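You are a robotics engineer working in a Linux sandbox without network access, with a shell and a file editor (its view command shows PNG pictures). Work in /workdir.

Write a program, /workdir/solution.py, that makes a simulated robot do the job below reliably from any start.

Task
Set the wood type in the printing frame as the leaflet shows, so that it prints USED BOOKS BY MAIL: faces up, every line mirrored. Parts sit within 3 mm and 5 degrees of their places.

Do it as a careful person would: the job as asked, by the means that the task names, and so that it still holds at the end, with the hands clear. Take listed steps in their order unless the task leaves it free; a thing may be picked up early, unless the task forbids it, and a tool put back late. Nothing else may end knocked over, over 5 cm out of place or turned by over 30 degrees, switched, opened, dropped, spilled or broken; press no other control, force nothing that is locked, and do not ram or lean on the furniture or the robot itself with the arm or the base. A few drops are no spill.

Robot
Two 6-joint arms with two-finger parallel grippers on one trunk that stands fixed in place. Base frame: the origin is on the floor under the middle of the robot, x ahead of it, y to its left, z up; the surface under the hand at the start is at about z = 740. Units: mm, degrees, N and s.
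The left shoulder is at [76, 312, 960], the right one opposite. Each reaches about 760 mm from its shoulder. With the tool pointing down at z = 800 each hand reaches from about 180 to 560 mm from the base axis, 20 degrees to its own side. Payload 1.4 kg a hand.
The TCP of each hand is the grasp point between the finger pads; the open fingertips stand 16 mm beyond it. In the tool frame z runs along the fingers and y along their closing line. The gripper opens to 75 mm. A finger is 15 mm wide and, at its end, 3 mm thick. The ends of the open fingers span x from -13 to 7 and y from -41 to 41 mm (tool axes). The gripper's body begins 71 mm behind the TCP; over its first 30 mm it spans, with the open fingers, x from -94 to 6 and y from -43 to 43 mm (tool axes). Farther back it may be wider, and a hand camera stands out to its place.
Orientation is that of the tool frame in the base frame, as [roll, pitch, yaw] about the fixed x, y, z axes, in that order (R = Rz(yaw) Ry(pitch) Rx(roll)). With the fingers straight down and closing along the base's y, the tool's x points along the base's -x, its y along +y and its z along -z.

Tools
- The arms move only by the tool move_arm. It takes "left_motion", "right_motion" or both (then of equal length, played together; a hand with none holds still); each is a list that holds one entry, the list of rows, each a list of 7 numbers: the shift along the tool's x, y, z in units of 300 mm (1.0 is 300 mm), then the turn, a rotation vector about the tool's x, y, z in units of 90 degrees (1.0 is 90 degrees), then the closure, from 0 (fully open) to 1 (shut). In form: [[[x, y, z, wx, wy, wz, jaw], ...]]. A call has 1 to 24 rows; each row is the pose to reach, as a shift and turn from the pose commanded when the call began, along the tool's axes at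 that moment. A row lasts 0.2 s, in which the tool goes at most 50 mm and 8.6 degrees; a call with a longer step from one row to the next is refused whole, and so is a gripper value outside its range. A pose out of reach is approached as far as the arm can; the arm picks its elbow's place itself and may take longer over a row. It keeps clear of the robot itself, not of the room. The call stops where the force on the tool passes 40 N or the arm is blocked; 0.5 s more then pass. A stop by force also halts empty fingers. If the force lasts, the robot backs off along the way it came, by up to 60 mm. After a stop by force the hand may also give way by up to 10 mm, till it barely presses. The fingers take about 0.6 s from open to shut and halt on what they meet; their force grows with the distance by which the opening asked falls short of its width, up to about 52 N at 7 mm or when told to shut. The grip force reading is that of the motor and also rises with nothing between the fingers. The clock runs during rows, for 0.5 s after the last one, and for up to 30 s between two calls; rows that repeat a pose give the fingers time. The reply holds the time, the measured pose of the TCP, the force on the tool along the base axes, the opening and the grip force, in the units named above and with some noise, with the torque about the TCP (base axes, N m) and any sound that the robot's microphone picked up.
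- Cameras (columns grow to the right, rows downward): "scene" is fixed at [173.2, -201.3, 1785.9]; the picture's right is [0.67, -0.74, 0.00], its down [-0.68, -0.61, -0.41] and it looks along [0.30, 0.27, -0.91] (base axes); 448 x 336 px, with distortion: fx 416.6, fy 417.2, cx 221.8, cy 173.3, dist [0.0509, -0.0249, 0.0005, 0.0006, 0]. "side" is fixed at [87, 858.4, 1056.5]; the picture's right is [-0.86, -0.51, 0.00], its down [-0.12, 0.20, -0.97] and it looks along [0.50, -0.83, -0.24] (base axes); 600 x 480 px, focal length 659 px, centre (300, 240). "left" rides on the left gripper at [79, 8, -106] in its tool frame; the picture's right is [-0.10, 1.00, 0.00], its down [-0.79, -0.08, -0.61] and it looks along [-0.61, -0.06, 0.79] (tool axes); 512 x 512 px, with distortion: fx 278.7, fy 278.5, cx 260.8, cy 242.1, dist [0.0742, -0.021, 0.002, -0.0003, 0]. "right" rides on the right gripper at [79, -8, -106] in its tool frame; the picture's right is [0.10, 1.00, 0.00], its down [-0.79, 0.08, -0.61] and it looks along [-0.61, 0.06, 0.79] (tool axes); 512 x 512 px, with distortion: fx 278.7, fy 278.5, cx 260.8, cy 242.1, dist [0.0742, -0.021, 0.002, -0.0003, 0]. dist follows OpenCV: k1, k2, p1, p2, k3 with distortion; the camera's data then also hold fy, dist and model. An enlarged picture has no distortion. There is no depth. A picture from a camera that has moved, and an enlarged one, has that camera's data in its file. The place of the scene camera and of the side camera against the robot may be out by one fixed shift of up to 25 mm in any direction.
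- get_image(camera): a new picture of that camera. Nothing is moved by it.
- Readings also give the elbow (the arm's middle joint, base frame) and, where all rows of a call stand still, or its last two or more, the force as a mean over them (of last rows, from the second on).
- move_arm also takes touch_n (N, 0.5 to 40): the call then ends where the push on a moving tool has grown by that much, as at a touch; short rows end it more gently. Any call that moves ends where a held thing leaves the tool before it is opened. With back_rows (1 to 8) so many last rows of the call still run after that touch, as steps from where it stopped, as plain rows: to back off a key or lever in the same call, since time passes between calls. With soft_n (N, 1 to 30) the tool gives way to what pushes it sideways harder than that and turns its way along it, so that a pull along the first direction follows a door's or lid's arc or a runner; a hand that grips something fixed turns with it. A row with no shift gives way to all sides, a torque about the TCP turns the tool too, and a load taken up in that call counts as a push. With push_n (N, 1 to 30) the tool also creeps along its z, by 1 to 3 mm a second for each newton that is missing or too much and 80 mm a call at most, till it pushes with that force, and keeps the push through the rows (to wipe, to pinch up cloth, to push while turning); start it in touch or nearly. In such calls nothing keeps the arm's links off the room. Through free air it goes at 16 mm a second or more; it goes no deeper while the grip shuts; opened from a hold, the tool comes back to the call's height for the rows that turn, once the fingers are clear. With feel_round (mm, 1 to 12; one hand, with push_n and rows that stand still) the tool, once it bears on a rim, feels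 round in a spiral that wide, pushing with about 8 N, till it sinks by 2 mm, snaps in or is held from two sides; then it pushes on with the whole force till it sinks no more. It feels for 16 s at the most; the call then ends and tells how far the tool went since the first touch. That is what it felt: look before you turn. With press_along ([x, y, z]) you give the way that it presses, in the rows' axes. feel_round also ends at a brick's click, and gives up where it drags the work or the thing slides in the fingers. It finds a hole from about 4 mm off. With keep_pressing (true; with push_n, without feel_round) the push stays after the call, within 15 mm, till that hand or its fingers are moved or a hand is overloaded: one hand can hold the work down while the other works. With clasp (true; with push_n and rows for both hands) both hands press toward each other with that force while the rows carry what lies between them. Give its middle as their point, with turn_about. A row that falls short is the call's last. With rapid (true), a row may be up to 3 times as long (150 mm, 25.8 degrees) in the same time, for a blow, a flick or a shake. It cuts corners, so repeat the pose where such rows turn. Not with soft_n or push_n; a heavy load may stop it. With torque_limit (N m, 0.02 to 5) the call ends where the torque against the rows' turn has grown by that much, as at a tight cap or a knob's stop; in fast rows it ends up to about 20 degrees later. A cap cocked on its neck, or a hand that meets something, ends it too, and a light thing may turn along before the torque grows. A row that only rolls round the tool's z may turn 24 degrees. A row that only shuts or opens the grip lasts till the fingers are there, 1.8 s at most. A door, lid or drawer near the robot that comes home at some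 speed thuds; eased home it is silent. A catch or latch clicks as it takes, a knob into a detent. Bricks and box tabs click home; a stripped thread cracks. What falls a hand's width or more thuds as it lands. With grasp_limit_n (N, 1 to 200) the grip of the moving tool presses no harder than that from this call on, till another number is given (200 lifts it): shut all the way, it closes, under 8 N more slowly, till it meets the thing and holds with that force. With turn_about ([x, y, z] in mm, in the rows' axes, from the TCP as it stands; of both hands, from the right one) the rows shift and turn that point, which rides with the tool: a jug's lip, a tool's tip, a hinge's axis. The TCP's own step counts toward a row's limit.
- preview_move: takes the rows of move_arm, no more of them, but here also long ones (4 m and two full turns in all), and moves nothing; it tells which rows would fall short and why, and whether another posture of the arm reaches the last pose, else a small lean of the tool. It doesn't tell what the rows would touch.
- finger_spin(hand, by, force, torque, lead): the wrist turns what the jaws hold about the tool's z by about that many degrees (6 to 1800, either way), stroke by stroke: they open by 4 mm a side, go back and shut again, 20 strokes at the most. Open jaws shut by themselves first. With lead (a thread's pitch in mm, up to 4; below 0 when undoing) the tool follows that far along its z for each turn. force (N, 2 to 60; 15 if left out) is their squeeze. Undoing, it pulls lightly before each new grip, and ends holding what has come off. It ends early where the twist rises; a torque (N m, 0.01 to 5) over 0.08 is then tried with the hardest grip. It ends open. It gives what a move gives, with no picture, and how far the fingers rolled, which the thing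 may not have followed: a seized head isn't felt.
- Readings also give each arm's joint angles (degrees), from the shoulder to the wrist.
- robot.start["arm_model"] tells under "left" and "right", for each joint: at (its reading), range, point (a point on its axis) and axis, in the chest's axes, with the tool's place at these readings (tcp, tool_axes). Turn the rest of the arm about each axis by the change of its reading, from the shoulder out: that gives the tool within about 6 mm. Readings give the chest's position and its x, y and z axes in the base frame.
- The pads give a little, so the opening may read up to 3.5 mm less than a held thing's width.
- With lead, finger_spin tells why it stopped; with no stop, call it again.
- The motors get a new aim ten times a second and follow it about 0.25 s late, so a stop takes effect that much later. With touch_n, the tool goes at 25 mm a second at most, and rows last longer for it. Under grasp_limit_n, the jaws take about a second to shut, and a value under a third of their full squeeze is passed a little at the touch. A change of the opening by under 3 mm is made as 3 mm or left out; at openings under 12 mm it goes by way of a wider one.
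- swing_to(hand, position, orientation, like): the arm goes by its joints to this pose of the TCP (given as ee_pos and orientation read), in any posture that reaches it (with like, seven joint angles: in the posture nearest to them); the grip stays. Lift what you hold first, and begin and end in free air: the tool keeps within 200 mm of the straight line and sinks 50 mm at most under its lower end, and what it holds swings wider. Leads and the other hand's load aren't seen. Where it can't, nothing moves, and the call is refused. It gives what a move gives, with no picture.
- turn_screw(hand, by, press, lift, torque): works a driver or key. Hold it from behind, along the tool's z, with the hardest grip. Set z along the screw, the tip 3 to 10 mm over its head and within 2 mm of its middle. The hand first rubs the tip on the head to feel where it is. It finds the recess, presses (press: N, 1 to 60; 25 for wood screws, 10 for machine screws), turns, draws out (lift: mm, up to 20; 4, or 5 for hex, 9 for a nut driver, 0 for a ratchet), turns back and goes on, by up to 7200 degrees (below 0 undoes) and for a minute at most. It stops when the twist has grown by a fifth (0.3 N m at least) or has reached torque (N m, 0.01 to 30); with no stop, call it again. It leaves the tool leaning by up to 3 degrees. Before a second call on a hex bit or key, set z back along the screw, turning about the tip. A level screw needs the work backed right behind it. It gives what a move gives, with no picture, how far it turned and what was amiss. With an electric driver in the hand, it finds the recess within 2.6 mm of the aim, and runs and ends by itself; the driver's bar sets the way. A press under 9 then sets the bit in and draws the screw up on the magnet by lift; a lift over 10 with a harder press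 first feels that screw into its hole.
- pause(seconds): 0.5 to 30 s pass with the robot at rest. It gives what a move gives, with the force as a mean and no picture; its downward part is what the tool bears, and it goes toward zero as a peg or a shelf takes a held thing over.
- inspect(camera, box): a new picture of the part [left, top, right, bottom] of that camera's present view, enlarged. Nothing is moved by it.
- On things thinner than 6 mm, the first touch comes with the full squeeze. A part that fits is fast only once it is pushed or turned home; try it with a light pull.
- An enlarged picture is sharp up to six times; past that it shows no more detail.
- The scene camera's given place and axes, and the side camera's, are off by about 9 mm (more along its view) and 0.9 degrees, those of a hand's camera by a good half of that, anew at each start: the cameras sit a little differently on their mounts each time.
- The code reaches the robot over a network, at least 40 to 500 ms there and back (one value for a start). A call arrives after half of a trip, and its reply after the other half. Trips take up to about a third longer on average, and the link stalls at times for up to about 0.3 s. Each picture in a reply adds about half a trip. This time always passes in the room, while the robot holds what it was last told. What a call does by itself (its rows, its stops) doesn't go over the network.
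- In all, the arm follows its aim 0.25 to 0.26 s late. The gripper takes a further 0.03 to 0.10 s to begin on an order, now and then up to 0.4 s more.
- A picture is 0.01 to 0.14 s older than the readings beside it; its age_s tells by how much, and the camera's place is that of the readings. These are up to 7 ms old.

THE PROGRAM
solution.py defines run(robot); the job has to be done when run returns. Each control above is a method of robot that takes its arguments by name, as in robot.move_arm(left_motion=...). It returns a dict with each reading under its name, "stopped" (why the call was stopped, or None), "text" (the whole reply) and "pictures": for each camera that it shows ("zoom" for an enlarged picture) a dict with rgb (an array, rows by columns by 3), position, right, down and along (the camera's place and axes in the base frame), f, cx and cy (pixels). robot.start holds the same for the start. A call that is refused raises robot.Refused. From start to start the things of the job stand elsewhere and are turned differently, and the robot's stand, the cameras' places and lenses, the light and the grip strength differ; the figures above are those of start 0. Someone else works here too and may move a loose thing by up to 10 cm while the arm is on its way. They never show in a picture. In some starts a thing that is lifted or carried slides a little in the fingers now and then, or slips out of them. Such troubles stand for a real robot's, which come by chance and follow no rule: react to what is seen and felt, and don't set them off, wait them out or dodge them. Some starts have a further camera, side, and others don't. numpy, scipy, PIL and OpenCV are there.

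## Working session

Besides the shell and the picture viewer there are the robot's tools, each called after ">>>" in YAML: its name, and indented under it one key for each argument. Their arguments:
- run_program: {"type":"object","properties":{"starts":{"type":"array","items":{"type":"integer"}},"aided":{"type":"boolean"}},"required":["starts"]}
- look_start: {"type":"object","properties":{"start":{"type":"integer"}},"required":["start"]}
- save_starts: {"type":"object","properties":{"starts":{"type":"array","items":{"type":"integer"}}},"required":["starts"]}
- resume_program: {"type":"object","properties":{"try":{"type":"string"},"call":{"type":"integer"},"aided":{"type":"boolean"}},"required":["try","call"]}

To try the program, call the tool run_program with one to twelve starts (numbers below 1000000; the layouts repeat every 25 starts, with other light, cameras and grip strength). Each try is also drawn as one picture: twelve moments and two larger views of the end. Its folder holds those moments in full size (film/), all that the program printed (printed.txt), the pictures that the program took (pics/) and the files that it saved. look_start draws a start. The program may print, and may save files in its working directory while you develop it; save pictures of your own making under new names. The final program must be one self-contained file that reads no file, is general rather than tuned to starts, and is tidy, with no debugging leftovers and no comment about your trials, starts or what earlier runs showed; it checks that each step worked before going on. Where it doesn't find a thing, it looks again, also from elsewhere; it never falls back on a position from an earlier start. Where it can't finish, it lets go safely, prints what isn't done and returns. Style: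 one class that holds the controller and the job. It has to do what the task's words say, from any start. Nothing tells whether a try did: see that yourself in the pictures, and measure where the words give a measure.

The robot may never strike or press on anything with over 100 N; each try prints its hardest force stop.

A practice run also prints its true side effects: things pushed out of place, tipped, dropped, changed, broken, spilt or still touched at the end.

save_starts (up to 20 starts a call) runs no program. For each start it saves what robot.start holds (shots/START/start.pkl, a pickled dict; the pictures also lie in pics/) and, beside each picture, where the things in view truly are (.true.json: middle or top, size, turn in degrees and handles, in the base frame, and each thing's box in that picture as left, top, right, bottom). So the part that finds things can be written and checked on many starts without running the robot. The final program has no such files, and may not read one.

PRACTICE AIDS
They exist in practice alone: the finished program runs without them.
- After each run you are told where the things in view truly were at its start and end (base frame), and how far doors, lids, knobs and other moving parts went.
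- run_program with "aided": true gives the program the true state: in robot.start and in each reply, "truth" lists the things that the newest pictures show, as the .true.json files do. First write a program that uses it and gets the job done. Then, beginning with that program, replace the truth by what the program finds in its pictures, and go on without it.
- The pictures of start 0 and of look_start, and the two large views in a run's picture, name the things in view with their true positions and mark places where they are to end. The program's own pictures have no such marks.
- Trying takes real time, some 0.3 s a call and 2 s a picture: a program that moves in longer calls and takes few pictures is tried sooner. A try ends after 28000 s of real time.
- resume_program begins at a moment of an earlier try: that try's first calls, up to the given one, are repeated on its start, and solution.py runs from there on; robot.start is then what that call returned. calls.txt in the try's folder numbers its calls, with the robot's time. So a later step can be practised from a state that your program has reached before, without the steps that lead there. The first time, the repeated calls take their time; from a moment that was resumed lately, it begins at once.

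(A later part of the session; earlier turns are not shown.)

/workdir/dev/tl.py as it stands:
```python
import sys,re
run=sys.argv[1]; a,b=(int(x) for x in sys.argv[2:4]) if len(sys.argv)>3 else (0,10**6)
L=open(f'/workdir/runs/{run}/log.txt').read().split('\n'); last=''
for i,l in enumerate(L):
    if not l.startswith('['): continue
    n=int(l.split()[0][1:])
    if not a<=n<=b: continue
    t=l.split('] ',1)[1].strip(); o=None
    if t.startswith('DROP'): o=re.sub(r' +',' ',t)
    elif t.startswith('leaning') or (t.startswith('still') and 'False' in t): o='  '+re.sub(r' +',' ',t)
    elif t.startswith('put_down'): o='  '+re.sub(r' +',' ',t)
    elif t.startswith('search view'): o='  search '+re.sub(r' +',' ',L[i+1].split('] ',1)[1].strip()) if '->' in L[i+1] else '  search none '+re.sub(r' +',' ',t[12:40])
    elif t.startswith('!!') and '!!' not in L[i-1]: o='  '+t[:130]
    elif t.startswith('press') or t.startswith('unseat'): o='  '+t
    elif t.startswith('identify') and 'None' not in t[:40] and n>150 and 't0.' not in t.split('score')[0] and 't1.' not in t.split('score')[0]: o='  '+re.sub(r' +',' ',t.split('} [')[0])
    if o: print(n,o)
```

>>> run_program:
  starts: [9,10,11,3]

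```text
start 9: the program ran to its end; ended at 3365 s after 1464 calls; force stops 0; side effects: none; picture: runs/028_start9/film.png
truly, at the start (base frame, mm): printing frame middle [566.0, 0.0, 749.0], turned -12.0 degrees; star block middle [635.0, 320.0, 756.0], turned -89.0 degrees; letter u block middle [555.0, 320.0, 756.0], turned -91.0 degrees; letter s block middle [475.0, 248.0, 756.0], turned -90.0 degrees; letter e block middle [555.0, 392.0, 756.0], turned -88.0 degrees; letter d block middle [475.0, -260.0, 756.0], turned -89.0 degrees; star block middle [635.0, -188.0, 756.0], turned -89.0 degrees; large letter b block middle [475.0, 392.0, 756.0], turned -87.0 degrees; large letter o block middle [555.0, -188.0, 756.0], turned -94.0 degrees; large letter o block middle [555.0, 248.0, 756.0], turned -95.0 degrees; large letter k block middle [475.0, -332.0, 756.0], turned -86.0 degrees; large letter s block middle [635.0, 392.0, 756.0], turned -89.0 degrees; letter b block middle [475.0, 320.0, 756.0], turned -87.0 degrees; letter y block middle [475.0, -188.0, 756.0], turned -92.0 degrees; blank block middle [574.0, -255.0, 754.0], turned 9.0 degrees; letter m block middle [635.0, 248.0, 756.0], turned -93.0 degrees
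truly, at the end (base frame, mm): printing frame middle [565.0, -3.0, 749.0], turned -17.0 degrees; star block middle [645.0, 34.0, 758.0], turned -17.0 degrees; letter u block middle [616.0, 42.0, 758.0], turned -17.0 degrees; letter s block middle [591.0, 50.0, 758.0], turned -17.0 degrees; letter e block middle [570.0, 57.0, 758.0], turned -17.0 degrees; letter d block middle [547.0, 64.0, 758.0], turned -17.0 degrees; star block middle [519.0, 72.0, 758.0], turned -17.0 degrees; large letter b block middle [629.0, -23.0, 758.0], turned -17.0 degrees; large letter o block middle [597.0, -13.0, 758.0], turned -17.0 degrees; large letter o block middle [564.0, -2.0, 758.0], turned -17.0 degrees; large letter k block middle [531.0, 7.0, 758.0], turned -17.0 degrees; large letter s block middle [501.0, 17.0, 758.0], turned -17.0 degrees; letter b block middle [614.0, -80.0, 758.0], turned -17.0 degrees; letter y block middle [590.0, -72.0, 758.0], turned -17.0 degrees; blank block middle [570.0, -66.0, 756.0], turned -17.0 degrees; letter m block middle [547.0, -59.0, 758.0], turned -17.0 degrees
Taking stock again: dropped star.
Taking stock again: dropped star.
Taking stock again: dropped star.
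Taking stock again: the left hand is held up.
Taking stock again: dropped large K.
Taking stock again: dropped L.
Taking stock again: the left arm stopped: stopped in row 5 (left hand): the held thing left the tool; the commanded pose is now the measured one.
Taking stock again: dropped blank.
Taking stock again: the right arm stopped: stopped in row 2 (right hand): the held thing left the tool; the commanded pose is now the measured one.
Taking stock again: dropped blank.
Taking stock again: dropped blank.
Taking stock again: dropped B.
The type is set, and the frame stands 4 mm from where it stood.
set 18 real 2191 s; calls 1464 ; mishaps 27

start 10: the program ran to its end; ended at 3944 s after 2050 calls; force stops 0; side effects: none; picture: runs/028_start10/film.png
truly, at the start (base frame, mm): printing frame middle [525.0, -19.0, 749.0], turned -112.0 degrees; star block middle [635.0, 270.0, 756.0], turned -89.0 degrees; letter u block middle [555.0, 270.0, 756.0], turned -91.0 degrees; letter s block middle [475.0, 198.0, 756.0], turned -90.0 degrees; letter e block middle [555.0, 342.0, 756.0], turned -88.0 degrees; letter d block middle [475.0, -310.0, 756.0], turned -89.0 degrees; star block middle [635.0, -238.0, 756.0], turned -89.0 degrees; large letter b block middle [475.0, 342.0, 756.0], turned -87.0 degrees; large letter o block middle [555.0, -238.0, 756.0], turned -94.0 degrees; large letter o block middle [555.0, 198.0, 756.0], turned -95.0 degrees; large letter k block middle [475.0, -382.0, 756.0], turned -86.0 degrees; large letter s block middle [635.0, 342.0, 756.0], turned -89.0 degrees; letter b block middle [475.0, 270.0, 756.0], turned -87.0 degrees; letter y block middle [475.0, -238.0, 756.0], turned -92.0 degrees; blank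 block middle [585.0, -291.0, 754.0], turned -134.0 degrees; letter m block middle [635.0, 198.0, 756.0], turned -93.0 degrees
truly, at the end (base frame, mm): printing frame middle [389.0, -17.0, 749.0], turned -112.0 degrees; star block middle [469.0, 23.0, 758.0], turned 68.0 degrees; letter u block middle [430.0, -72.0, 758.0], turned -112.0 degrees; letter s block middle [440.0, -48.0, 758.0], turned -112.0 degrees; letter e block middle [448.0, -27.0, 758.0], turned -112.0 degrees; letter d block middle [457.0, -5.0, 758.0], turned -112.0 degrees; star block middle [419.0, -100.0, 758.0], turned -112.0 degrees; large letter b block middle [364.0, -78.0, 758.0], turned -112.0 degrees; large letter o block middle [377.0, -47.0, 758.0], turned -112.0 degrees; large letter o block middle [391.0, -14.0, 758.0], turned -112.0 degrees; large letter k block middle [404.0, 17.0, 758.0], turned -112.0 degrees; large letter s block middle [415.0, 46.0, 758.0], turned -112.0 degrees; letter b block middle [309.0, -59.0, 758.0], turned -112.0 degrees; letter y block middle [318.0, -35.0, 758.0], turned -112.0 degrees; blank block middle [326.0, -16.0, 756.0], turned -112.0 degrees; letter m block middle [335.0, 6.0, 758.0], turned -112.0 degrees
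Taking stock again: dropped star.
Taking stock again: dropped star.
Taking stock again: dropped star.
Taking stock again: dropped D.
Taking stock again: the left hand is held up.
Taking stock again: dropped E.
Taking stock again: dropped S.
Taking stock again: dropped U.
Taking stock again: dropped U.
Taking stock again: dropped U.
Taking stock again: dropped large S.
Taking stock again: dropped large S.
Taking stock again: the right hand is held up.
Taking stock again: the star block is not to be seen.
Taking stock again: dropped star.
Taking stock again: dropped large O.
Taking stock again: dropped large O.
Taking stock again: dropped large O.
Taking stock again: dropped A.
Taking stock again: dropped M.
Taking stock again: dropped M.
Taking stock again: the right arm stopped: stopped in row 15 (right hand): the arm was blocked; the commanded pose is now the measured one.
time is up
set 18 real 2710 s; calls 2050 ; mishaps 46

start 11: the program ran to its end; ended at 2220 s after 1251 calls; force stops 0; side effects: none; picture: runs/028_start11/film.png
truly, at the start (base frame, mm): printing frame middle [550.0, 23.0, 749.0], turned 31.0 degrees; star block middle [635.0, 320.0, 756.0], turned -89.0 degrees; letter u block middle [555.0, 320.0, 756.0], turned -91.0 degrees; letter s block middle [475.0, 248.0, 756.0], turned -90.0 degrees; letter e block middle [555.0, 392.0, 756.0], turned -88.0 degrees; letter d block middle [459.0, -261.0, 756.0], turned -92.0 degrees; star block middle [623.0, -199.0, 756.0], turned -92.0 degrees; large letter b block middle [475.0, 392.0, 756.0], turned -87.0 degrees; large letter o block middle [544.0, -194.0, 756.0], turned -98.0 degrees; large letter o block middle [555.0, 248.0, 756.0], turned -95.0 degrees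; large letter k block middle [455.0, -333.0, 756.0], turned -90.0 degrees; large letter s block middle [635.0, 392.0, 756.0], turned -89.0 degrees; letter b block middle [475.0, 320.0, 756.0], turned -87.0 degrees; letter y block middle [464.0, -189.0, 756.0], turned -95.0 degrees; blank block middle [580.0, -259.0, 754.0], turned 173.0 degrees; letter m block middle [635.0, 248.0, 756.0], turned -93.0 degrees
truly, at the end (base frame, mm): printing frame middle [366.0, 24.0, 749.0], turned 32.0 degrees; star block middle [278.0, 39.0, 758.0], turned 32.0 degrees; letter u block middle [365.0, 93.0, 758.0], turned 32.0 degrees; letter s block middle [343.0, 79.0, 758.0], turned 32.0 degrees; letter e block middle [323.0, 68.0, 758.0], turned 32.0 degrees; letter d block middle [303.0, 55.0, 758.0], turned 32.0 degrees; star block middle [391.0, 110.0, 758.0], turned -148.0 degrees; large letter b block middle [422.0, 60.0, 758.0], turned 32.0 degrees; large letter o block middle [393.0, 41.0, 758.0], turned 32.0 degrees; large letter o block middle [363.0, 22.0, 758.0], turned 32.0 degrees; large letter k block middle [334.0, 5.0, 758.0], turned 32.0 degrees; large letter s block middle [308.0, -12.0, 758.0], turned 32.0 degrees; letter b block middle [477.0, 318.0, 756.0], turned -89.0 degrees; letter y block middle [464.0, -189.0, 756.0], turned -95.0 degrees; blank block middle [580.0, -259.0, 754.0], turned 173.0 degrees; letter m block middle [635.0, 248.0, 756.0], turned -93.0 degrees
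Taking stock again: dropped S.
Taking stock again: dropped S.
Taking stock again: dropped star.
Taking stock again: dropped large S.
Taking stock again: the left arm stopped: stopped in row 7 (left hand): the held thing left the tool; the commanded pose is now the measured one.
Taking stock again: dropped L.
Taking stock again: dropped I.
Taking stock again: the right hand is held up.
Taking stock again: the right hand is held up.
Taking stock again: the right hand is held up.
Taking stock again: the right hand is held up.
Taking stock again: the right hand is held up.
Taking stock again: the right hand is held up.
Taking stock again: the right hand is held up.
Taking stock again: the right hand is held up.
Taking stock again: the right hand is held up.
Taking stock again: the right hand is held up.
Taking stock again: the right hand is held up.
Not set: I, A, M, blank, Y, B
set 12 real 1510 s; calls 1251 ; mishaps 48

start 3: the program ran to its end; ended at 2676 s after 1459 calls; force stops 0; side effects: none; picture: runs/028_start3/film.png
truly, at the start (base frame, mm): printing frame middle [518.0, 66.0, 749.0], turned 64.0 degrees; star block middle [631.0, 371.0, 756.0], turned -88.0 degrees; letter u block middle [535.0, 397.0, 756.0], turned -9.0 degrees; letter s block middle [472.0, 297.0, 756.0], turned -90.0 degrees; letter e block middle [550.0, 442.0, 756.0], turned -87.0 degrees; letter d block middle [475.0, -210.0, 756.0], turned -89.0 degrees; star block middle [635.0, -138.0, 756.0], turned -89.0 degrees; large letter b block middle [470.0, 441.0, 756.0], turned -86.0 degrees; large letter o block middle [555.0, -138.0, 756.0], turned -94.0 degrees; large letter o block middle [552.0, 298.0, 756.0], turned -94.0 degrees; large letter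 k block middle [475.0, -282.0, 756.0], turned -86.0 degrees; large letter s block middle [630.0, 443.0, 756.0], turned -88.0 degrees; letter b block middle [471.0, 369.0, 756.0], turned -87.0 degrees; letter y block middle [475.0, -138.0, 756.0], turned -92.0 degrees; blank block middle [526.0, -217.0, 754.0], turned 136.0 degrees; letter m block middle [632.0, 299.0, 756.0], turned -92.0 degrees
truly, at the end (base frame, mm): printing frame middle [505.0, 62.0, 749.0], turned 61.0 degrees; star block middle [421.0, 33.0, 758.0], turned 61.0 degrees; letter u block middle [471.0, 122.0, 758.0], turned 61.0 degrees; letter s block middle [458.0, 99.0, 758.0], turned 61.0 degrees; letter e block middle [447.0, 80.0, 758.0], turned 61.0 degrees; letter d block middle [435.0, 59.0, 758.0], turned 61.0 degrees; star block middle [485.0, 148.0, 758.0], turned 61.0 degrees; large letter b block middle [538.0, 120.0, 758.0], turned 61.0 degrees; large letter o block middle [520.0, 90.0, 758.0], turned 61.0 degrees; large letter o block middle [503.0, 59.0, 758.0], turned -119.0 degrees; large letter k block middle [486.0, 30.0, 758.0], turned 61.0 degrees; large letter s block middle [471.0, 3.0, 758.0], turned 61.0 degrees; letter b block middle [589.0, 94.0, 758.0], turned 61.0 degrees; letter y block middle [577.0, 71.0, 758.0], turned 61.0 degrees; blank block middle [567.0, 53.0, 756.0], turned -119.0 degrees; letter m block middle [555.0, 32.0, 758.0], turned 61.0 degrees
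Taking stock again: the U block is no longer where it lay.
Taking stock again: dropped large S.
Taking stock again: dropped large S.
Taking stock again: dropped large K.
Taking stock again: dropped large K.
Taking stock again: dropped large K.
Taking stock again: the left arm stopped: stopped in row 5 (left hand): the held thing left the tool; the commanded pose is now the measured one.
Taking stock again: dropped large O.
Taking stock again: dropped large O.
Taking stock again: dropped large O.
Taking stock again: dropped A.
Taking stock again: dropped A.
Taking stock again: dropped A.
Taking stock again: dropped A.
Taking stock again: the left arm stopped: stopped in row 3 (left hand): the arm was blocked; the commanded pose is now the measured one.
The type is set, and the frame stands 14 mm from where it stood.
set 18 real 1920 s; calls 1459 ; mishaps 32
```

```bash
cd /workdir && python3 dev/tl.py 028_start11 | cut -c1-220 | head -60; grep -n -B14 "held up" runs/028_start11/log.txt | cut -c1-250 | head -36
```

```text
135   put_down left <[371. 282. 740.1] y-0.0 t0.2>
166   press slot(star,-67,59)
253 DROP S <[452.2 320.2 790.5] y31.5 t9.0> in frame [224.1 203.7 75.1]
255   !! insert RuntimeError('dropped S')
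289   leaning [283, 285, 287, 289] [463. 339. 766.] [S] -> {shape=S T=<[454.5 332. 762.4] y82.7 t71.1> score=0.90 gain=658.10} 10 s
300   put_down left <[371. 282. 742.2] y120.0 t7.1>
301 DROP S <[285.9 63.1 790. ] y124.6 t7.2> in frame [-36.6 75.8 76.7]
303   !! put_down RuntimeError('dropped S')
336   leaning [330, 332, 334, 336] [283.5 58.1 766. ] [S] -> {shape=S T=<[282.7 58.5 771.3] y125.6 t0.8> score=0.93 gain=587.80} 11 s
398   put_down right <[324. 188. 740.2] y-30.0 t0.5>
399 DROP star <[356. 58.3 786. ] y-33.8 t0.1> in frame [ 0.6 31. 67.9]
401   !! put_down RuntimeError('dropped star')
432   leaning [426, 428, 430, 432] [378. 34.1 766. ] [star] -> {shape=star T=<[369.4 40.7 764.6] y-52.4 t90.4> score=0.78 gain=1231.90} 11 s
444   put_down right <[324. 188. 747.1] y60.0 t26.4>
464   leaning [458, 460, 462, 464] [326.7 193.7 766. ] [star] -> {shape=star T=<[324.6 196.7 741.3] y58.6 t0.8> score=0.93 gain=914.06} 11 s
500   put_down left <[371. 282. 740.1] y180.0 t0.2>
517 DROP large S <[385. 134.6 789.6] y33.9 t9.1> in frame [74.2 80.4 74.2]
519   !! insert RuntimeError('dropped large S')
550   leaning [544, 546, 548, 550] [337.8 206.2 766. ] [large S] -> {shape=large S T=<[334.1 207.2 764.2] ty-132.6 t0.9> score=0.96 gain=1640.13} 12 s
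560   put_down left <[371. 282. 770.5] y-0.0 t116.7>
577   leaning [571, 573, 575, 577] [371.4 268.8 766. ] [large S] -> {shape=large S T=<[371.8 248.7 763.1] ty0.0 t0.9> score=0.93 gain=1468.79} 12 s
586   put_down left <[371. 282. 770.3] y-0.0 t115.8>
603   leaning [597, 599, 601, 603] [371.7 270.3 766. ] [large S] -> {shape=large S T=<[371.4 292.9 764.4] y-179.1 t90.9> score=0.95 gain=1121.66} 13 s
611   put_down left <[371. 282. 750.9] y-30.0 t26.9>
629   leaning [623, 625, 627, 629] [373.2 285.4 766. ] [large S] -> {shape=large S T=<[375.4 290.2 739.9] y-31.3 t1.2> score=0.90 gain=677.31} 12 s
638   !! drive RuntimeError('the left arm stopped: stopped in row 7 (left hand): the held thing left the tool; the commanded pose is now
823   put_down right <[ 324. -235. 740.1] y-0.0 t0.3>
838 DROP L <[349.8 -47.7 790.5] y54.5 t8.4> in frame [-53.3 -57.2 75.2]
840   !! insert RuntimeError('dropped L')
865   leaning [859, 861, 863, 865] [336.1 -39.2 766. ] [L] -> {shape=L T=<[346.2 -44. 755.9] y65.5 t26.0> score=0.92 gain=647.44} 12 s
874   put_down right <[324. 188. 740.2] y150.0 t0.5>
928   put_down right <[324. 188. 740.] y-30.0 t0.0>
949 DROP I <[267.6 30.7 789.6] y46.3 t8.8> in frame [-85.2 59.8 74.2]
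951   !! insert RuntimeError('dropped I')
978   !! examine RuntimeError('the right hand is held up')
1005   !! examine RuntimeError('the right hand is held up')
1032   !! examine RuntimeError('the right hand is held up')
1059   !! examine RuntimeError('the right hand is held up')
1086   !! examine RuntimeError('the right hand is held up')
1113   !! examine RuntimeError('the right hand is held up')
1140   !! examine RuntimeError('the right hand is held up')
1167   !! examine RuntimeError('the right hand is held up')
1194   !! examine RuntimeError('the right hand is held up')
1221   !! examine RuntimeError('the right hand is held up')
1248   !! examine RuntimeError('the right hand is held up')
1944-[968 1833s]    grip right (75,) 75.0 0.0
1945-[970 1840s]    drive right 25 <[244.1 -98.8 859.2] ty155.0 t0.0> miss [0.8 0.5 3.9] [ 0.   0.2 -0.2] lead [-3.1 -1.6 -1.8 -0.1 -0.1 -0. ] F [0.2, -0.1, -0.3] w 75.0
1946-[971 1840s]    look right [216.2 -76.5 766. ] 75 f 787
1947-[972 1844s]    drive right 14 <[ 220.1 -122.4  854.5] ty75.0 t16.0> miss [ 0.2 -0.4 -1.2] [ 0.2 -0.3  0.1] lead [-3.2 -1.2 -0.7 -0.4  0.2 -0.2] F [-1.3, 0.1, 0.1] w 75.0
1948-[973 1844s]    look right [216.2 -76.5 766. ] 75 f 778
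1949-[974 1846s]        SHORT ["right hand out of reach, approached as far as the arm can: row 4 (row 4: the arm would meet the robot's body; short by 9.0 mm and 7.0 degrees)"]
1950-[974 1846s]    drive right 10 <[183.  -89.5 859.2] ty35.0 t0.0> miss [ 27.8 -28.9  -4. ] [10.   8.6 32.2] lead [ 0.  0.  0. -0. -0.  0.] F [1.7, 0.8, 0.1] w 75.0
1951-[975 1847s]        SHORT ["right hand out of reach, approached as far as the arm can: row 1 (row 1: the arm would meet the robot's body; short by 8.0 mm and 7.0 degrees)"]
1952-[975 1847s]    drive right 1 <[183.  -89.5 859.2] ty35.0 t0.0> miss [ 27.8 -29.1  -4. ] [10.   8.5 32.2] lead [ 0.  0.  0. -0. -0. -0.] F [-0.6, 1.0, 0.3] w 75.0
1953-[976 1848s]        SHORT ["right hand out of reach, approached as far as the arm can: row 1 (row 1: the arm would meet the robot's body; short by 8.0 mm and 7.0 degrees)"]
1954-[976 1848s]    drive right 1 <[183.  -89.5 859.2] ty35.0 t0.0> miss [ 27.8 -29.1  -4. ] [10.   8.5 32.2] lead [ 0.  0.  0. -0. -0. -0.] F [0.9, 0.0, 0.5] w 75.0
1955-[977 1849s]        SHORT ["right hand out of reach, approached as far as the arm can: row 1 (row 1: the arm would meet the robot's body; short by 8.0 mm and 7.0 degrees)"]
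1956-[977 1849s]    drive right 1 <[183.  -89.5 859.2] ty35.0 t0.0> miss [ 27.8 -29.1  -4. ] [10.   8.5 32.2] lead [ 0.  0.  0. -0. -0. -0.] F [0.0, 0.8, 0.1] w 75.0
1957-[978 1851s]    drive right 1 <[ 210.8 -118.5  855.2] ty67.4 t12.9> miss [0. 0. 0.] [ 0.  0. -0.] lead [ 0. -0.  0. -0. -0.  0.] F [0.0, 0.5, 0.3] w 75.0
1958:[978 1851s]    !! examine RuntimeError('the right hand is held up')
1959:[978 1851s]   !! survey RuntimeError('the right hand is held up')
1960:[978 1851s]  !! take_stock RuntimeError('the right hand is held up')
--
1997-[995 1869s]    grip right (75,) 75.0 0.0
1998-[997 1876s]    drive right 25 <[244.1 -98.8 859.2] ty155.0 t0.0> miss [ 1.6  1.4 -2.4] [ 0.   0.3 -0.2] lead [-2.8 -2.   1.4  0.1  0.   0.3] F [0.3, 0.2, 0.4] w 75.0
1999-[998 1876s]    look right [216.2 -76.5 766. ] 75 f 778
2000-[999 1881s]    drive right 14 <[ 220.1 -122.4  854.5] ty75.0 t16.0> miss [-1.4 -0.2  1.5] [-0.  -0.1  0.5] lead [-1.3 -1.8 -0.1  0.1  0.1 -0.2] F [-1.1, -0.8, 0.8] w 75.0
2001-[1000 1881s]    look right [216.2 -76.5 766. ] 75 f 783
2002-[1001 1883s]        SHORT ["right hand out of reach, approached as far as the arm can: row 4 (row 4: the arm would meet the robot's body; short by 8.0 mm and 7.0 degrees)"]
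2003-[1001 1883s]    drive right 10 <[183.  -89.5 859.2] ty35.0 t0.0> miss [ 28.3 -29.3  -2.4] [ 9.8  8.8 32.6] lead [ 0.  0.  0. -0.  0. -0.] F [-0.2, -0.8, -0.2] w 75.0
2004-[1002 1884s]        SHORT ["right hand out of reach, approached as far as the arm can: row 1 (row 1: the arm would meet the robot's body; short by 9.0 mm and 7.0 degrees)"]
2005-[1002 1884s]    drive right 1 <[183.  -89.5 859.2] ty35.0 t0.0> miss [ 28.3 -29.2  -2.4] [ 9.8  8.8 32.6] lead [ 0.  0.  0. -0.  0. -0.] F [0.5, 0.3, 0.1] w 75.0
2006-[1003 1885s]        SHORT ["right hand out of reach, approached as far as the arm can: row 1 (row 1: the arm would meet the robot's body; short by 8.0 mm and 7.0 degrees)"]
2007-[1003 1885s]    drive right 1 <[183.  -89.5 859.2] ty35.0 t0.0> miss [ 28.4 -29.2  -2.4] [ 9.8  8.8 32.6] lead [ 0.  0.  0. -0.  0. -0.] F [0.3, 0.4, 0.4] w 75.0
2008-[1004 1886s]        SHORT ["right hand out of reach, approached as far as the arm can: row 1 (row 1: the arm would meet the robot's body; short by 9.0 mm and 7.0 degrees)"]
2009-[1004 1886s]    drive right 1 <[183.  -89.5 859.2] ty35.0 t0.0> miss [ 28.4 -29.2  -2.4] [ 9.8  8.8 32.6] lead [ 0.  0.  0. -0.  0. -0.] F [-0.6, -0.2, 0.3] w 75.0
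2010-[1005 1887s]    drive right 1 <[ 211.4 -118.6  856.8] ty67.8 t13.0> miss [-0.   0.   0.1] [-0.  0. -0.] lead [ 0.  -0.  -0.1  0.  -0.  -0. ] F [0.0, -0.2, 0.4] w 75.0
2011:[1005 1887s]    !! examine RuntimeError('the right hand is held up')
2012:[1005 1887s]   !! survey RuntimeError('the right hand is held up')
2013:[1005 1887s]  !! take_stock RuntimeError('the right hand is held up')
--
```

```bash
cd /workdir && python3 dev/tl.py 028_start10 | cut -c1-200 | head -120
```

```text
124   put_down left <[371. 282. 740.1] y180.0 t0.3>
141 DROP star <[468.7 -0. 790.1] y-130.1 t9.1> in frame [-50.2 71.6 74.8]
143   !! insert RuntimeError('dropped star')
179   leaning [173, 175, 177, 179] [450.6 2. 766. ] [star] -> {shape=star T=<[457.1 -4.3 766. ] y54.1 t90.2> score=0.86 gain=1105.08} 8 s
192   put_down right <[324. 235. 748.] y-0.0 t26.2>
208   leaning [202, 204, 206, 208] [323.9 240.6 766. ] [star] -> {shape=star T=<[318.8 239.9 741.3] y179.9 t1.0> score=0.97 gain=877.49} 9 s
219 DROP star <[438.3 -39. 789.1] y-111.2 t9.3> in frame [-5.5 59. 73.7]
221   !! insert RuntimeError('dropped star')
257   leaning [251, 253, 255, 257] [443.2 -40. 766. ] [star] -> {shape=star T=<[439.9 -39.8 755.2] y-112.8 t23.6> score=0.87 gain=875.10} 8 s
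270   put_down left <[371. 235. 740.1] y-90.0 t0.4>
288 DROP star <[426.9 -51.5 790.1] y-111.5 t9.0> in frame [10.4 53.5 74.7]
290   !! insert RuntimeError('dropped star')
326   leaning [320, 322, 324, 326] [416.2 -52. 766. ] [star] -> {shape=star T=<[420.1 -56.7 754.5] y-111.0 t23.6> score=0.93 gain=965.52} 9 s
335   put_down right <[277. 141. 740.1] y-30.0 t0.4>
387 DROP D <[444.9 6. 791.1] y-105.3 t8.7> in frame [-42.9 48.4 76.7]
389   !! insert RuntimeError('dropped D')
425   leaning [418, 420, 423, 425] [444.6 -14.4 766. ] [D] -> {shape=D T=<[449.7 -9.3 767.5] y-152.6 t87.6> score=0.77 gain=901.98} 10 s
435   put_down right <[230. 47. 747.] y150.0 t31.4>
457   !! examine RuntimeError('the left hand is held up')
492   put_down left <[371. 235. 740.1] y-90.0 t0.3>
529 DROP E <[439.6 8.1 787.6] y-119.3 t8.6> in frame [-51.6 42.7 73.1]
531   !! insert RuntimeError('dropped E')
566   leaning [560, 562, 564, 566] [392.2 35. 766. ] [E] -> {shape=E T=<[393.4 29. 747.3] y-121.5 t0.5> score=0.94 gain=478.26} 10 s
601 DROP S <[436.1 17.2 791.5] y-96.1 t8.7> in frame [-57.1 34.5 77. ]
603   !! insert RuntimeError('dropped S')
636   leaning [630, 632, 634, 636] [414.6 44.1 766. ] [S] -> {shape=S T=<[420.5 37.1 766.1] y-58.7 t87.4> score=0.85 gain=852.60} 11 s
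649   put_down right <[ 371. -188. 744.7] y120.0 t23.1>
667   leaning [661, 663, 665, 667] [ 371.7 -190.8 766. ] [S] -> {shape=S T=<[ 372.2 -194.9 739.4] y119.3 t0.7> score=0.91 gain=379.81} 11 s
703 DROP U <[424. -55.2 790.3] y-111.3 t8.7> in frame [11.5 52.1 76.1]
705   !! insert RuntimeError('dropped U')
737   leaning [731, 733, 735, 737] [ 404.1 -101.4 766. ] [U] -> {shape=U T=<[ 399.5 -102.1 774.5] ty67.4 t20.1> score=0.94 gain=1333.23} 10 s
746   put_down right <[ 371. -282. 762.3] y-0.0 t103.9>
763   leaning [757, 759, 761, 763] [ 370.5 -272.3 766. ] [U] -> {shape=U T=<[ 371.2 -291.5 756.3] y-169.6 t90.3> score=0.90 gain=750.45} 11 s
774   put_down right <[ 371. -282. 748.] y180.0 t26.3>
775 DROP U <[410.7 -34.6 795. ] y-176.8 t26.5> in frame [14.1 41.3 76.4]
777   !! put_down RuntimeError('dropped U')
809   leaning [803, 805, 807, 809] [373.9 -36.9 766. ] [U] -> {shape=U T=<[383.4 -38.2 762.1] y175.9 t89.2> score=0.78 gain=958.14} 11 s
819   put_down right <[ 371. -282. 746.] y-120.0 t25.2>
836   leaning [830, 832, 834, 836] [ 367.5 -286.4 766. ] [U] -> {shape=U T=<[ 365.5 -288.3 737.3] y-119.9 t1.1> score=0.88 gain=325.05} 11 s
848 DROP U <[395.6 34.3 788.5] y-99.7 t8.4> in frame [-51.4 -7.7 73.2]
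850   !! insert RuntimeError('dropped U')
882   leaning [876, 878, 880, 882] [387.6 27.6 766. ] [U] -> {shape=U T=<[398.6 28.8 746.9] y-74.2 t0.5> score=0.89 gain=529.48} 11 s
920   put_down right <[ 371. -188. 740.] y-150.0 t0.0>
966   put_down left <[371. 282. 740.1] y180.0 t0.1>
981 DROP large S <[419.3 -20.1 792. ] y-112.8 t8.7> in frame [-11.3 42. 76.7]
983   !! insert RuntimeError('dropped large S')
1014   leaning [1008, 1010, 1012, 1014] [408.9 -24.9 766. ] [large S] -> {shape=large S T=<[399.7 -18.5 761.2] y-130.5 t31.1> score=0.91 gain=710.77} 12 s
1023   put_down left <[371. 235. 740.1] y-90.0 t0.1>
1024 DROP large S <[355.7 14.7 788. ] y-91.9 t0.7> in frame [-22.3 -30.8 71.7]
1026   !! put_down RuntimeError('dropped large S')
1056   leaning [1050, 1052, 1054, 1056] [363.9 29.2 766. ] [large S] -> {shape=large S T=<[355.2 15.4 761. ] y-92.5 t0.9> score=0.94 gain=835.82} 12 s
1140   !! insert RuntimeError('the right hand is held up')
1141   put_down right <[ 371. -282. 740.1] y-90.0 t0.3>
1168   !! advance RuntimeError('the star block is not to be seen')
1205   leaning [1199, 1201, 1203, 1205] [359.5 -53.6 766. ] [star] -> {shape=star T=<[358.5 -54.5 770.8] ty-118.5 t1.0> score=0.90 gain=1416.55} 11 s
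1215   put_down left <[ 324. -188. 763.1] y60.0 t115.6>
1235   leaning [1229, 1231, 1233, 1235] [ 320.2 -195.3 766. ] [star] -> {shape=star T=<[ 328.2 -173.5 756.1] y-121.1 t90.4> score=0.90 gain=1006.37} 10 s
1253   put_down right <[ 324. -188. 750.8] y-90.0 t42.4>
1254 DROP star <[ 357.8 -285.3 798.6] y-100.8 t42.4> in frame [252.3 83.5 82.5]
1256   !! put_down RuntimeError('dropped star')
1279   still large O False 0.22 [3.2 0.2 0.7]
1292   leaning [1286, 1288, 1290, 1292] [ 373.8 -276.8 766. ] [star,large O] -> {shape=star T=<[ 368.3 -276.1 761.6] y-102.6 t1.4> score=0.79 gain=972.99} 22 s
1304   leaning [1298, 1300, 1302, 1304] [358. 3.4 766. ] [large O] -> None 11 s
1316   leaning [1310, 1312, 1314, 1316] [436. -50.6 766. ] [large O] -> None 11 s
1328   leaning [1322, 1324, 1326, 1328] [430. 40.9 766. ] [large O] -> None 12 s
1378   leaning [1372, 1374, 1376, 1378] [476. 366.8 766. ] [large O] -> None 12 s
1388   leaning [1382, 1384, 1386, 1388] [408.4 426.8 766. ] [large O] -> None 13 s
1398   leaning [1392, 1394, 1396, 1398] [482.6 426.8 766. ] [large O] -> None 12 s
1409   leaning [1403, 1405, 1407, 1409] [ 395. -259.2 766. ] [large O] -> {shape=large O T=<[ 369.8 -280.8 737.4] y88.5 t1.3> score=0.89 gain=321.12} 9 s
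1447 DROP large O <[366.4 -82.5 791.2] y-114.9 t9.0> in frame [66.7 9.7 75.8]
1449   !! insert RuntimeError('dropped large O')
1476   leaning [1470, 1472, 1474, 1476] [383.8 -79. 766. ] [large O] -> {shape=large O T=<[365.7 -74.6 755.9] y70.1 t20.0> score=0.93 gain=807.11} 14 s
1487   put_down left <[371. 235. 740.] y-90.0 t0.0>
1488 DROP large O <[340.4 70.4 787.3] y-92.8 t0.2> in frame [-66.6 -69.1 70.4]
1490   !! put_down RuntimeError('dropped large O')
1517   leaning [1511, 1513, 1515, 1517] [328.4 72.5 766. ] [large O] -> {shape=large O T=<[341.7 69.9 760.7] y-90.7 t0.8> score=0.94 gain=877.87} 13 s
1529 DROP large O <[455.3 -1.1 791.1] y-136.0 t9.2> in frame [-48.2 61.2 75.8]
1531   !! insert RuntimeError('dropped large O')
1559   leaning [1553, 1555, 1557, 1559] [454.3 5.1 766. ] [large O] -> {shape=large O T=<[451.7 -5.2 771.2] y-137.4 t0.4> score=0.96 gain=869.17} 14 s
1628   put_down right <[ 371. -188. 740.] y-150.0 t0.1>
1675   put_down right <[ 371. -188. 740.] y-150.0 t0.1>
1724   put_down right <[ 371. -282. 740.] y180.0 t0.0>
1742 DROP A <[299.7 -75.4 790.1] y-164.5 t8.9> in frame [ 82. -54.5 74.8]
1744   !! insert RuntimeError('dropped A')
1764   put_down left <[371. 235. 740.1] y-90.0 t0.2>
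1807   put_down left <[371. 282. 740.1] y0.0 t0.3>
1821 DROP M <[409.3 41.9 790.3] y-93.0 t9.0> in frame [-67.6 0.6 75. ]
1823   !! insert RuntimeError('dropped M')
1845   leaning [1839, 1841, 1843, 1845] [410.7 48.5 766. ] [M] -> {shape=M T=<[420.6 45.9 769.8] y-99.3 t0.8> score=0.93 gain=869.37} 17 s
1857 DROP M <[380.8 55.1 788.4] y-118.8 t8.9> in frame [-70.3 -29.9 73.1]
1859   !! insert RuntimeError('dropped M')
1882   leaning [1876, 1878, 1880, 1882] [379.1 59. 766. ] [M] -> {shape=M T=<[390.6 53.3 770.3] y-135.6 t0.9> score=0.94 gain=666.33} 17 s
1924   !! drive RuntimeError('the right arm stopped: stopped in row 15 (right hand): the arm was blocked; the commanded pose is now the m
1925   put_down right <[ 371. -282. 740.] y-90.0 t0.1>
1940   still blank False 0.59 [0.2 2.8 0. ]
1953   leaning [1947, 1949, 1951, 1953] [ 373.8 -277.5 766. ] [blank] -> {shape=blank T=<[ 370.1 -281.4 758.1] ty-89.4 t1.1> score=0.92 gain=599.07} 10 s
2050   !! draw_frame Enough()
```

```bash
cd /workdir && f() { awk -v a=$2 -v b=$3 '{n=substr($1,2)+0; if ($1 ~ /^\[/ && n>=a && n<=b) print}' runs/$1/log.txt | sed 's/  */ /g' | cut -c1-${4:-230}; }; declare -f f > dev/f.sh; f 028_start10 1108 1141; echo; f 028_start10 1912 1925
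```

```text
[1108 1982s] drive right 15 <[ 260. -400. 910.] ty0.0 t0.0> miss [0.9 1. 2.6] [-0.2 -0.3 -0.2] lead [-0.6 -1.1 -1.7 0.2 0.1 -0. ] F [2.4, -1.0, -0.4] w 57.4
[1109 1986s] drive left 16 <[556.6 199.4 804.9] ty-94.3 t0.0> miss [0.5 1.4 1.2] [-0.3 -0.3 0.3] lead [ 1.2 -1.9 -0.7 0.4 0.4 -0.3] F [-1.9, 1.0, -0.4] w 64.2
[1109 1986s] sight left {shape=large O T=<[556.4 197.4 748.9] y-94.3 t0.2> score=1.00}
[1110 1986s] look left [556.4 197.4 758.9] 60 f 730
[1110 1986s] -> True
[1111 1988s] drive left 2 <[559.2 202.2 770. ] ty-94.3 t0.2> miss [-0.5 -0.2 1.1] [ 0.3 0.2 -0.2] lead [ 1.2 -1.9 -0.7 0.4 0.4 -0.3] F [1.0, 0.5, 0.6] w 64.2
[1112 1990s] drive left 1 <[559.2 202.2 770. ] ty-94.3 t0.2> miss [-0.6 -0.2 1. ] [ 0.3 0.2 -0.2] lead [ 1.8 -1.7 -1.7 0.2 0.3 -0.2] F [0.0, 0.6, 0.3] w 64.2
[1113 1991s] grip left (0, 20) 47.5 19.0
[1114 1993s] drive left 1 <[559.2 202.3 811.2] ty-94.4 t0.5> miss [ 0.3 1.7 -4. ] [0.1 0.2 0.2] lead [ 1.5 -3.4 2.4 0. 0.1 -0.4] F [-0.1, 0.3, -0.3] w 47.5
[1114 1993s] -> True
[1114 1993s] CK insert
[1114 1993s] insert left slot(large O,-4,0)
[1115 1996s] drive left 10 <[377.6 -16.5 812.5] ty-112.7 t9.0> miss [-0.9 -1.9 1.5] [ 0.1 0.5 -0.5] lead [ 2.5 -1.4 1. -0.1 -0.4 0.1] F [-0.1, 1.2, -0.1] w 47.5
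[1116 1998s] drive left 1 <[377.6 -16.5 812.5] ty-112.7 t9.0> miss [0.1 0.2 0. ] [ 0.2 -0.2 -0.2] lead [ 2.5 -1.6 1. -0.3 -0.3 0.3] F [1.2, -1.6, -0.3] w 47.5
[1116 1998s] align left slot(large O,-4,0) <[ 1.4 2.4 47.8] y0.0 t9.0> [2.50,4,4,3,..]
[1117 1998s] look left [380.2 -14.4 759. ] 90 f 485
[1117 1998s] row [-0.9 0.9 1.4 -0.1 -0. 0. ] 0.75 7
[1117 1998s] hold [ 2.3 0.6 -25.7 -0.1 0.9 -0.1] score 0.97 8
[1117 1998s] held [ 5.7 2.2 38.8 9.1 1.3 -0.2]
[1117 1998s] -> <[380. -17.2 741.4] y-112.8 t0.1>
[1118 2002s] drive left 1 <[378.5 -15.1 792.4] ty-112.7 t9.0> miss [1. 0.3 2.8] [-0.3 -0.3 0.5] lead [ 1.4 -1.9 -2. 0.1 0. -0.2] F [-0.5, -0.1, -0.5] w 47.5
[1119 2003s] drive left 1 <[378.5 -15.1 792.4] ty-112.7 t9.0> miss [ 0.2 -0.1 -0.8] [ 0. -0.1 0.2] lead [ 1.2 -1.8 -1.2 0.1 0.1 -0.4] F [-1.1, 1.1, 0.1] w 47.5
[1119 2003s] align left slot(large O,-4,0) <[ 1.4 2.4 25.8] y0.0 t9.0> [1.50,1.20,1.20,1.50,..]
[1120 2003s] look left [380.2 -14.4 759. ] 90 f 445
[1120 2003s] row [ 0.3 0.4 1.1 -0.2 -0. -0.2] 0.75 7
[1120 2003s] hold [ 2.3 0.6 -25. -0.2 0.8 -0. ] score 0.94 8
[1120 2003s] held [ 3.6 3.1 19. 9.1 -0. 0.4]
[1120 2003s] -> <[379. -18.1 741.1] y-112.9 t0.2>
[1121 2009s] drive left 10 <[375.9 -15.4 776.2] ty-112.9 t0.8> miss [ 1.8 -1.3 0.5] [-0.2 -0.3 -0.1] lead [ 1.2 -1.8 -1.2 0.1 0.1 -0.4] F [-0.6, 0.1, 0.3] w 47.5
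[1122 2009s] look left [380.2 -14.4 759. ] 90 f 411
[1122 2009s] row [-0.1 -0.2 1. -0.4 -0. -0.2] 0.73 7
[1122 2009s] hold [ 2.7 0.9 -25.2 -0. 0.4 -0.1] score 0.95 8
[1122 2009s] held [ 6.3 -0.2 3.6 0.8 -0.3 -0.2]
[1123 2013s] drive left 2 <[382.3 -7.2 776.2] ty-112.8 t0.6> miss [-0.8 -3.9 0.1] [-0.9 0.1 0.1] lead [ 1.2 -1.8 -1.2 0.1 0.1 -0.4] F [-2.4, -0.4, 3.2] w 47.5
[1123 2013s] release left 4.50
[1124 2014s] grip left (np.float64(57.0),) 57.4 0.1
[1125 2015s] drive left 1 <[383.6 -11.6 802.3] ty-112.9 t1.4> miss [ 0. -0.4 -2.5] [ 0.2 0.3 -0.3] lead [ 1.1 -1.3 1.3 -0.1 -0.1 -0.1] F [-1.1, -0.3, -0.8] w 57.4
[1126 2015s] look left [380.2 -14.4 759. ] 90 f 472
[1126 2015s] row [-0.5 0.3 1.5 -0.1 -0.2 -0.3] 0.71 7
[1126 2015s] seat slot(large O,-4,0) ok [ 1.3 0.2 0.2 -0.5 0.1 0.5] 0.94 face 0.85
[1126 2015s] CK advance
[1126 2015s] advance slot(large O,32,0)
[1126 2015s] plan {shape=large O T=<[ 558.6 -237.3 746.9] y-94.1 t0.7> score=0.95} slot(large O,32,0)
[1126 2015s] -> {cost=4.01 way={arm=right hold=<[ 3.2 0. 26.6] ty180.0 t19.3> width=48.00 slack=8 cost=4.01 direct=True} rest=None}
[1126 2015s] pick {shape=large O T=<[ 558.6 -237.3 746.9] y-94.1 t0.7> score=0.95} {arm=right hold=<[ 3.2 0. 26.6] ty180.0 t19.3> width=48.00 slack=8 cost=4.01 direct=True}
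[1127 2018s] grip right (np.float64(64.0),) 64.2 0.2
[1128 2024s] drive left 19 <[260. 400. 910.] ty0.0 t0.0> miss [ 0.6 -0.5 1.5] [-0.1 -0.2 -0.3] lead [ 0.5 -0.8 -0.2 -0.1 0.1 0.3] F [1.0, -0.3, -0.4] w 57.4
[1129 2028s] drive right 15 <[ 558.1 -243.4 804. ] ty85.9 t20.0> miss [-3.1 -1.2 1. ] [ 0.2 0.2 -0.1] lead [ 2.4 -0. -2.7 0. -0.1 0.1] F [0.3, -0.3, -0.9] w 64.2
[1130 2029s] drive right 1 <[ 558.1 -243.4 804. ] ty85.9 t20.0> miss [ 1.9 -0.1 -1.1] [ 0.3 -0. -0. ] lead [ 0.5 -0. -1.6 -0.2 -0.1 0.1] F [-0.1, -0.7, 0.6] w 64.2
[1130 2029s] sight right {shape=large O T=<[ 558.6 -237.3 746.9] y-94.1 t0.7> score=0.95}
[1131 2029s] look right [ 558.6 -237.4 756.9] 60 f 618
[1131 2029s] -> True
[1132 2031s] drive right 1 <[ 561.1 -245.9 799.8] ty86.3 t19.3> miss [-0.7 -0. 1. ] [-0.1 -0.1 -0.2] lead [ 1.1 0. -2.5 -0.1 -0. 0.3] F [0.1, 0.2, 1.2] w 64.2
[1132 2031s] sight right {shape=large O T=<[ 561.5 -240.1 742.6] y-93.7 t0.0> score=0.95}
[1133 2031s] look right [ 561.5 -240.1 752.6] 60 f 627
[1133 2031s] -> True
[1134 2034s] drive right 2 <[ 561.6 -246.1 768.8] ty86.3 t19.3> miss [1.7 1. 0.3] [-0.1 -0.2 0.4] lead [ 1.1 0. -2.5 -0.1 -0. 0.3] F [-0.1, -0.5, 0.1] w 64.2
[1135 2035s] drive right 1 <[ 561.6 -246.1 768.8] ty86.3 t19.3> miss [1.7 1. 0.4] [-0.1 -0.2 0.4] lead [-0.5 -1. -2.9 -0. 0.2 -0.1] F [-0.6, -0.3, -0.1] w 64.2
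[1136 2036s] drive right 1 <[ 561.6 -246.1 768.8] ty86.3 t19.3> miss [-0.6 -0.1 -1. ] [-0.1 0.1 -0. ] lead [ 0.1 -0.9 -2. 0.1 0.1 -0.1] F [2.9, 0.6, 0.0] w 64.2
[1137 2038s] grip right (0, 20) 47.5 19.6
[1138 2040s] drive right 1 <[ 561.2 -245.8 812.3] ty86.2 t19.1> miss [-0.6 0. -2.8] [-0.1 0.4 0. ] lead [ 0.7 -1. 0.7 0.2 -0.3 -0.1] F [4.0, 0.1, 0.0] w 47.5
[1138 2040s] -> True
[1138 2040s] CK insert
[1138 2040s] insert right slot(large O,32,0)
[1139 2043s] drive right 12 <[361. -55.9 813.6] ty68.8 t21.2> miss [ 30.3 -18.8 16.9] [-6.1 -9.6 -1.4] lead [-30.3 16.9 -15.3 6.2 9.4 0.4] F [-2.6, -1.7, 15.4] w 48.3
[1140 2045s] drive right 1 <[391.3 -74.7 830.5] ty69.4 t26.5> miss [-2.6 1.3 -0.2] [0.1 0.5 0. ] lead [ 2.6 -1.1 0. -0.1 -0.5 -0. ] F [0.5, 0.0, 0.6] w 47.5
[1140 2045s] !! insert RuntimeError('the right hand is held up')
[1140 2045s] !! advance RuntimeError('the right hand is held up')
[1140 2045s] CK take_stock
[1140 2045s] take_stock
[1140 2045s] free_hands
[1141 2046s] drive right 1 <[388.7 -73.4 833.3] ty69.4 t26.0> miss [ 0.9 -0.3 0.1] [ 0.1 -0.1 -0. ] lead [ 1.7 -0.9 -0.1 -0.1 -0.4 0. ] F [-0.1, -0.2, -1.5] w 47.5
[1141 2046s] put_down right <[ 371. -282. 740.1] y-90.0 t0.3>

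[1912 3657s] grip right (np.float64(52.0),) 52.4 0.0
[1913 3660s] drive right 12 <[ 585.7 -295.3 800.8] ty46.2 t20.0> miss [-1.2 -3.8 -2.5] [0. 0.7 0.1] lead [ 1.5 -0.7 0.2 0.2 -0.6 -0. ] F [3.6, 0.5, -0.3] w 52.4
[1914 3662s] drive right 1 <[ 585.7 -295.3 800.8] ty46.2 t20.0> miss [ 0.7 -0.8 0.4] [ 0.1 -0.4 0.1] lead [ 0.7 0. -0. 0.1 -0.2 -0.1] F [-0.1, -0.6, -0.9] w 52.4
[1914 3662s] sight right {shape=blank T=<[ 589.8 -290.9 743.7] y-133.8 t0.2> score=1.00}
[1915 3662s] look right [ 589.8 -290.9 753.7] 60 f 624
[1915 3662s] -> True
[1916 3664s] drive right 1 <[ 587.6 -298.4 799.7] ty46.6 t19.9> miss [-1. 0.8 0.2] [ 0.1 0.4 -0.1] lead [ 1.7 -0.8 -0.4 -0. -0.5 0.1] F [2.7, -0.3, 0.2] w 52.4
[1917 3666s] drive right 1 <[ 587.6 -298.4 799.7] ty46.6 t19.9> miss [0.3 0.8 0.3] [-0.1 -0.1 -0.1] lead [ 1.3 -1.6 -0.6 0.1 -0.4 0.1] F [-1.0, 0.6, 0.0] w 52.4
[1917 3666s] sight right {shape=blank T=<[ 591.7 -294.1 742.6] y-133.4 t0.0> score=1.00}
[1918 3666s] look right [ 591.7 -294.1 752.6] 60 f 619
[1918 3666s] -> True
[1919 3668s] drive right 2 <[ 589. -299.4 769.3] ty46.5 t19.9> miss [ 0.1 -1.1 1.7] [-0.1 -0.3 0.1] lead [ 1.3 -1.6 -0.6 0.1 -0.4 0.1] F [-0.7, 0.0, -0.3] w 52.4
[1920 3669s] drive right 1 <[ 589. -299.4 769.3] ty46.5 t19.9> miss [ 0.1 -1.1 1.8] [-0.1 -0.3 0.1] lead [ 1.2 -0.6 -2.3 0.1 -0.1 0. ] F [0.0, -0.3, -0.2] w 52.4
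[1921 3670s] drive right 1 <[ 589. -299.4 769.3] ty46.5 t19.9> miss [ 0.2 -0.2 0.9] [-0.1 -0.4 0.1] lead [ 1. -0.4 -3.1 0.2 0.3 -0.1] F [-0.2, -0.7, 0.5] w 52.4
[1922 3672s] grip right (0, 20) 35.0 19.2
[1923 3673s] drive right 1 <[ 591.6 -300.2 812.2] ty46.6 t20.1> miss [-2.1 -0.3 -3.8] [ 0. 1.2 -0.1] lead [ 3.2 -0.1 0.4 0.2 -0.9 -0. ] F [2.3, 0.2, -0.2] w 35.0
[1923 3673s] -> True
[1923 3673s] CK insert
[1923 3673s] insert right slot(blank,22,-59)
[1924 3678s] STOP stopped in row 15 (right hand): the arm was blocked; the commanded pose is now the measured one
[1924 3678s] !! drive RuntimeError('the right arm stopped: stopped in row 15 (right hand): the arm was blocked; the commanded pose is now the measured one')
[1924 3678s] !! insert RuntimeError('the right arm stopped: stopped in row 15 (right hand): the arm was blocked; the commanded pose is now the measured one')
[1924 3678s] !! advance RuntimeError('the right arm stopped: stopped in row 15 (right hand): the arm was blocked; the commanded pose is now the measured one')
[1924 3678s] CK take_stock
[1924 3678s] take_stock
[1924 3678s] free_hands
[1925 3679s] drive right 1 <[ 415.1 -121.4 817.9] ty84.3 t22.1> miss [ 3.4 -0.2 -0.6] [ 0.2 -0.6 -0.1] lead [-0.2 0. 1.3 -0.1 -0.3 0. ] F [-0.2, -1.0, -1.0] w 35.0
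[1925 3679s] put_down right <[ 371. -282. 740.] y-90.0 t0.1>
```

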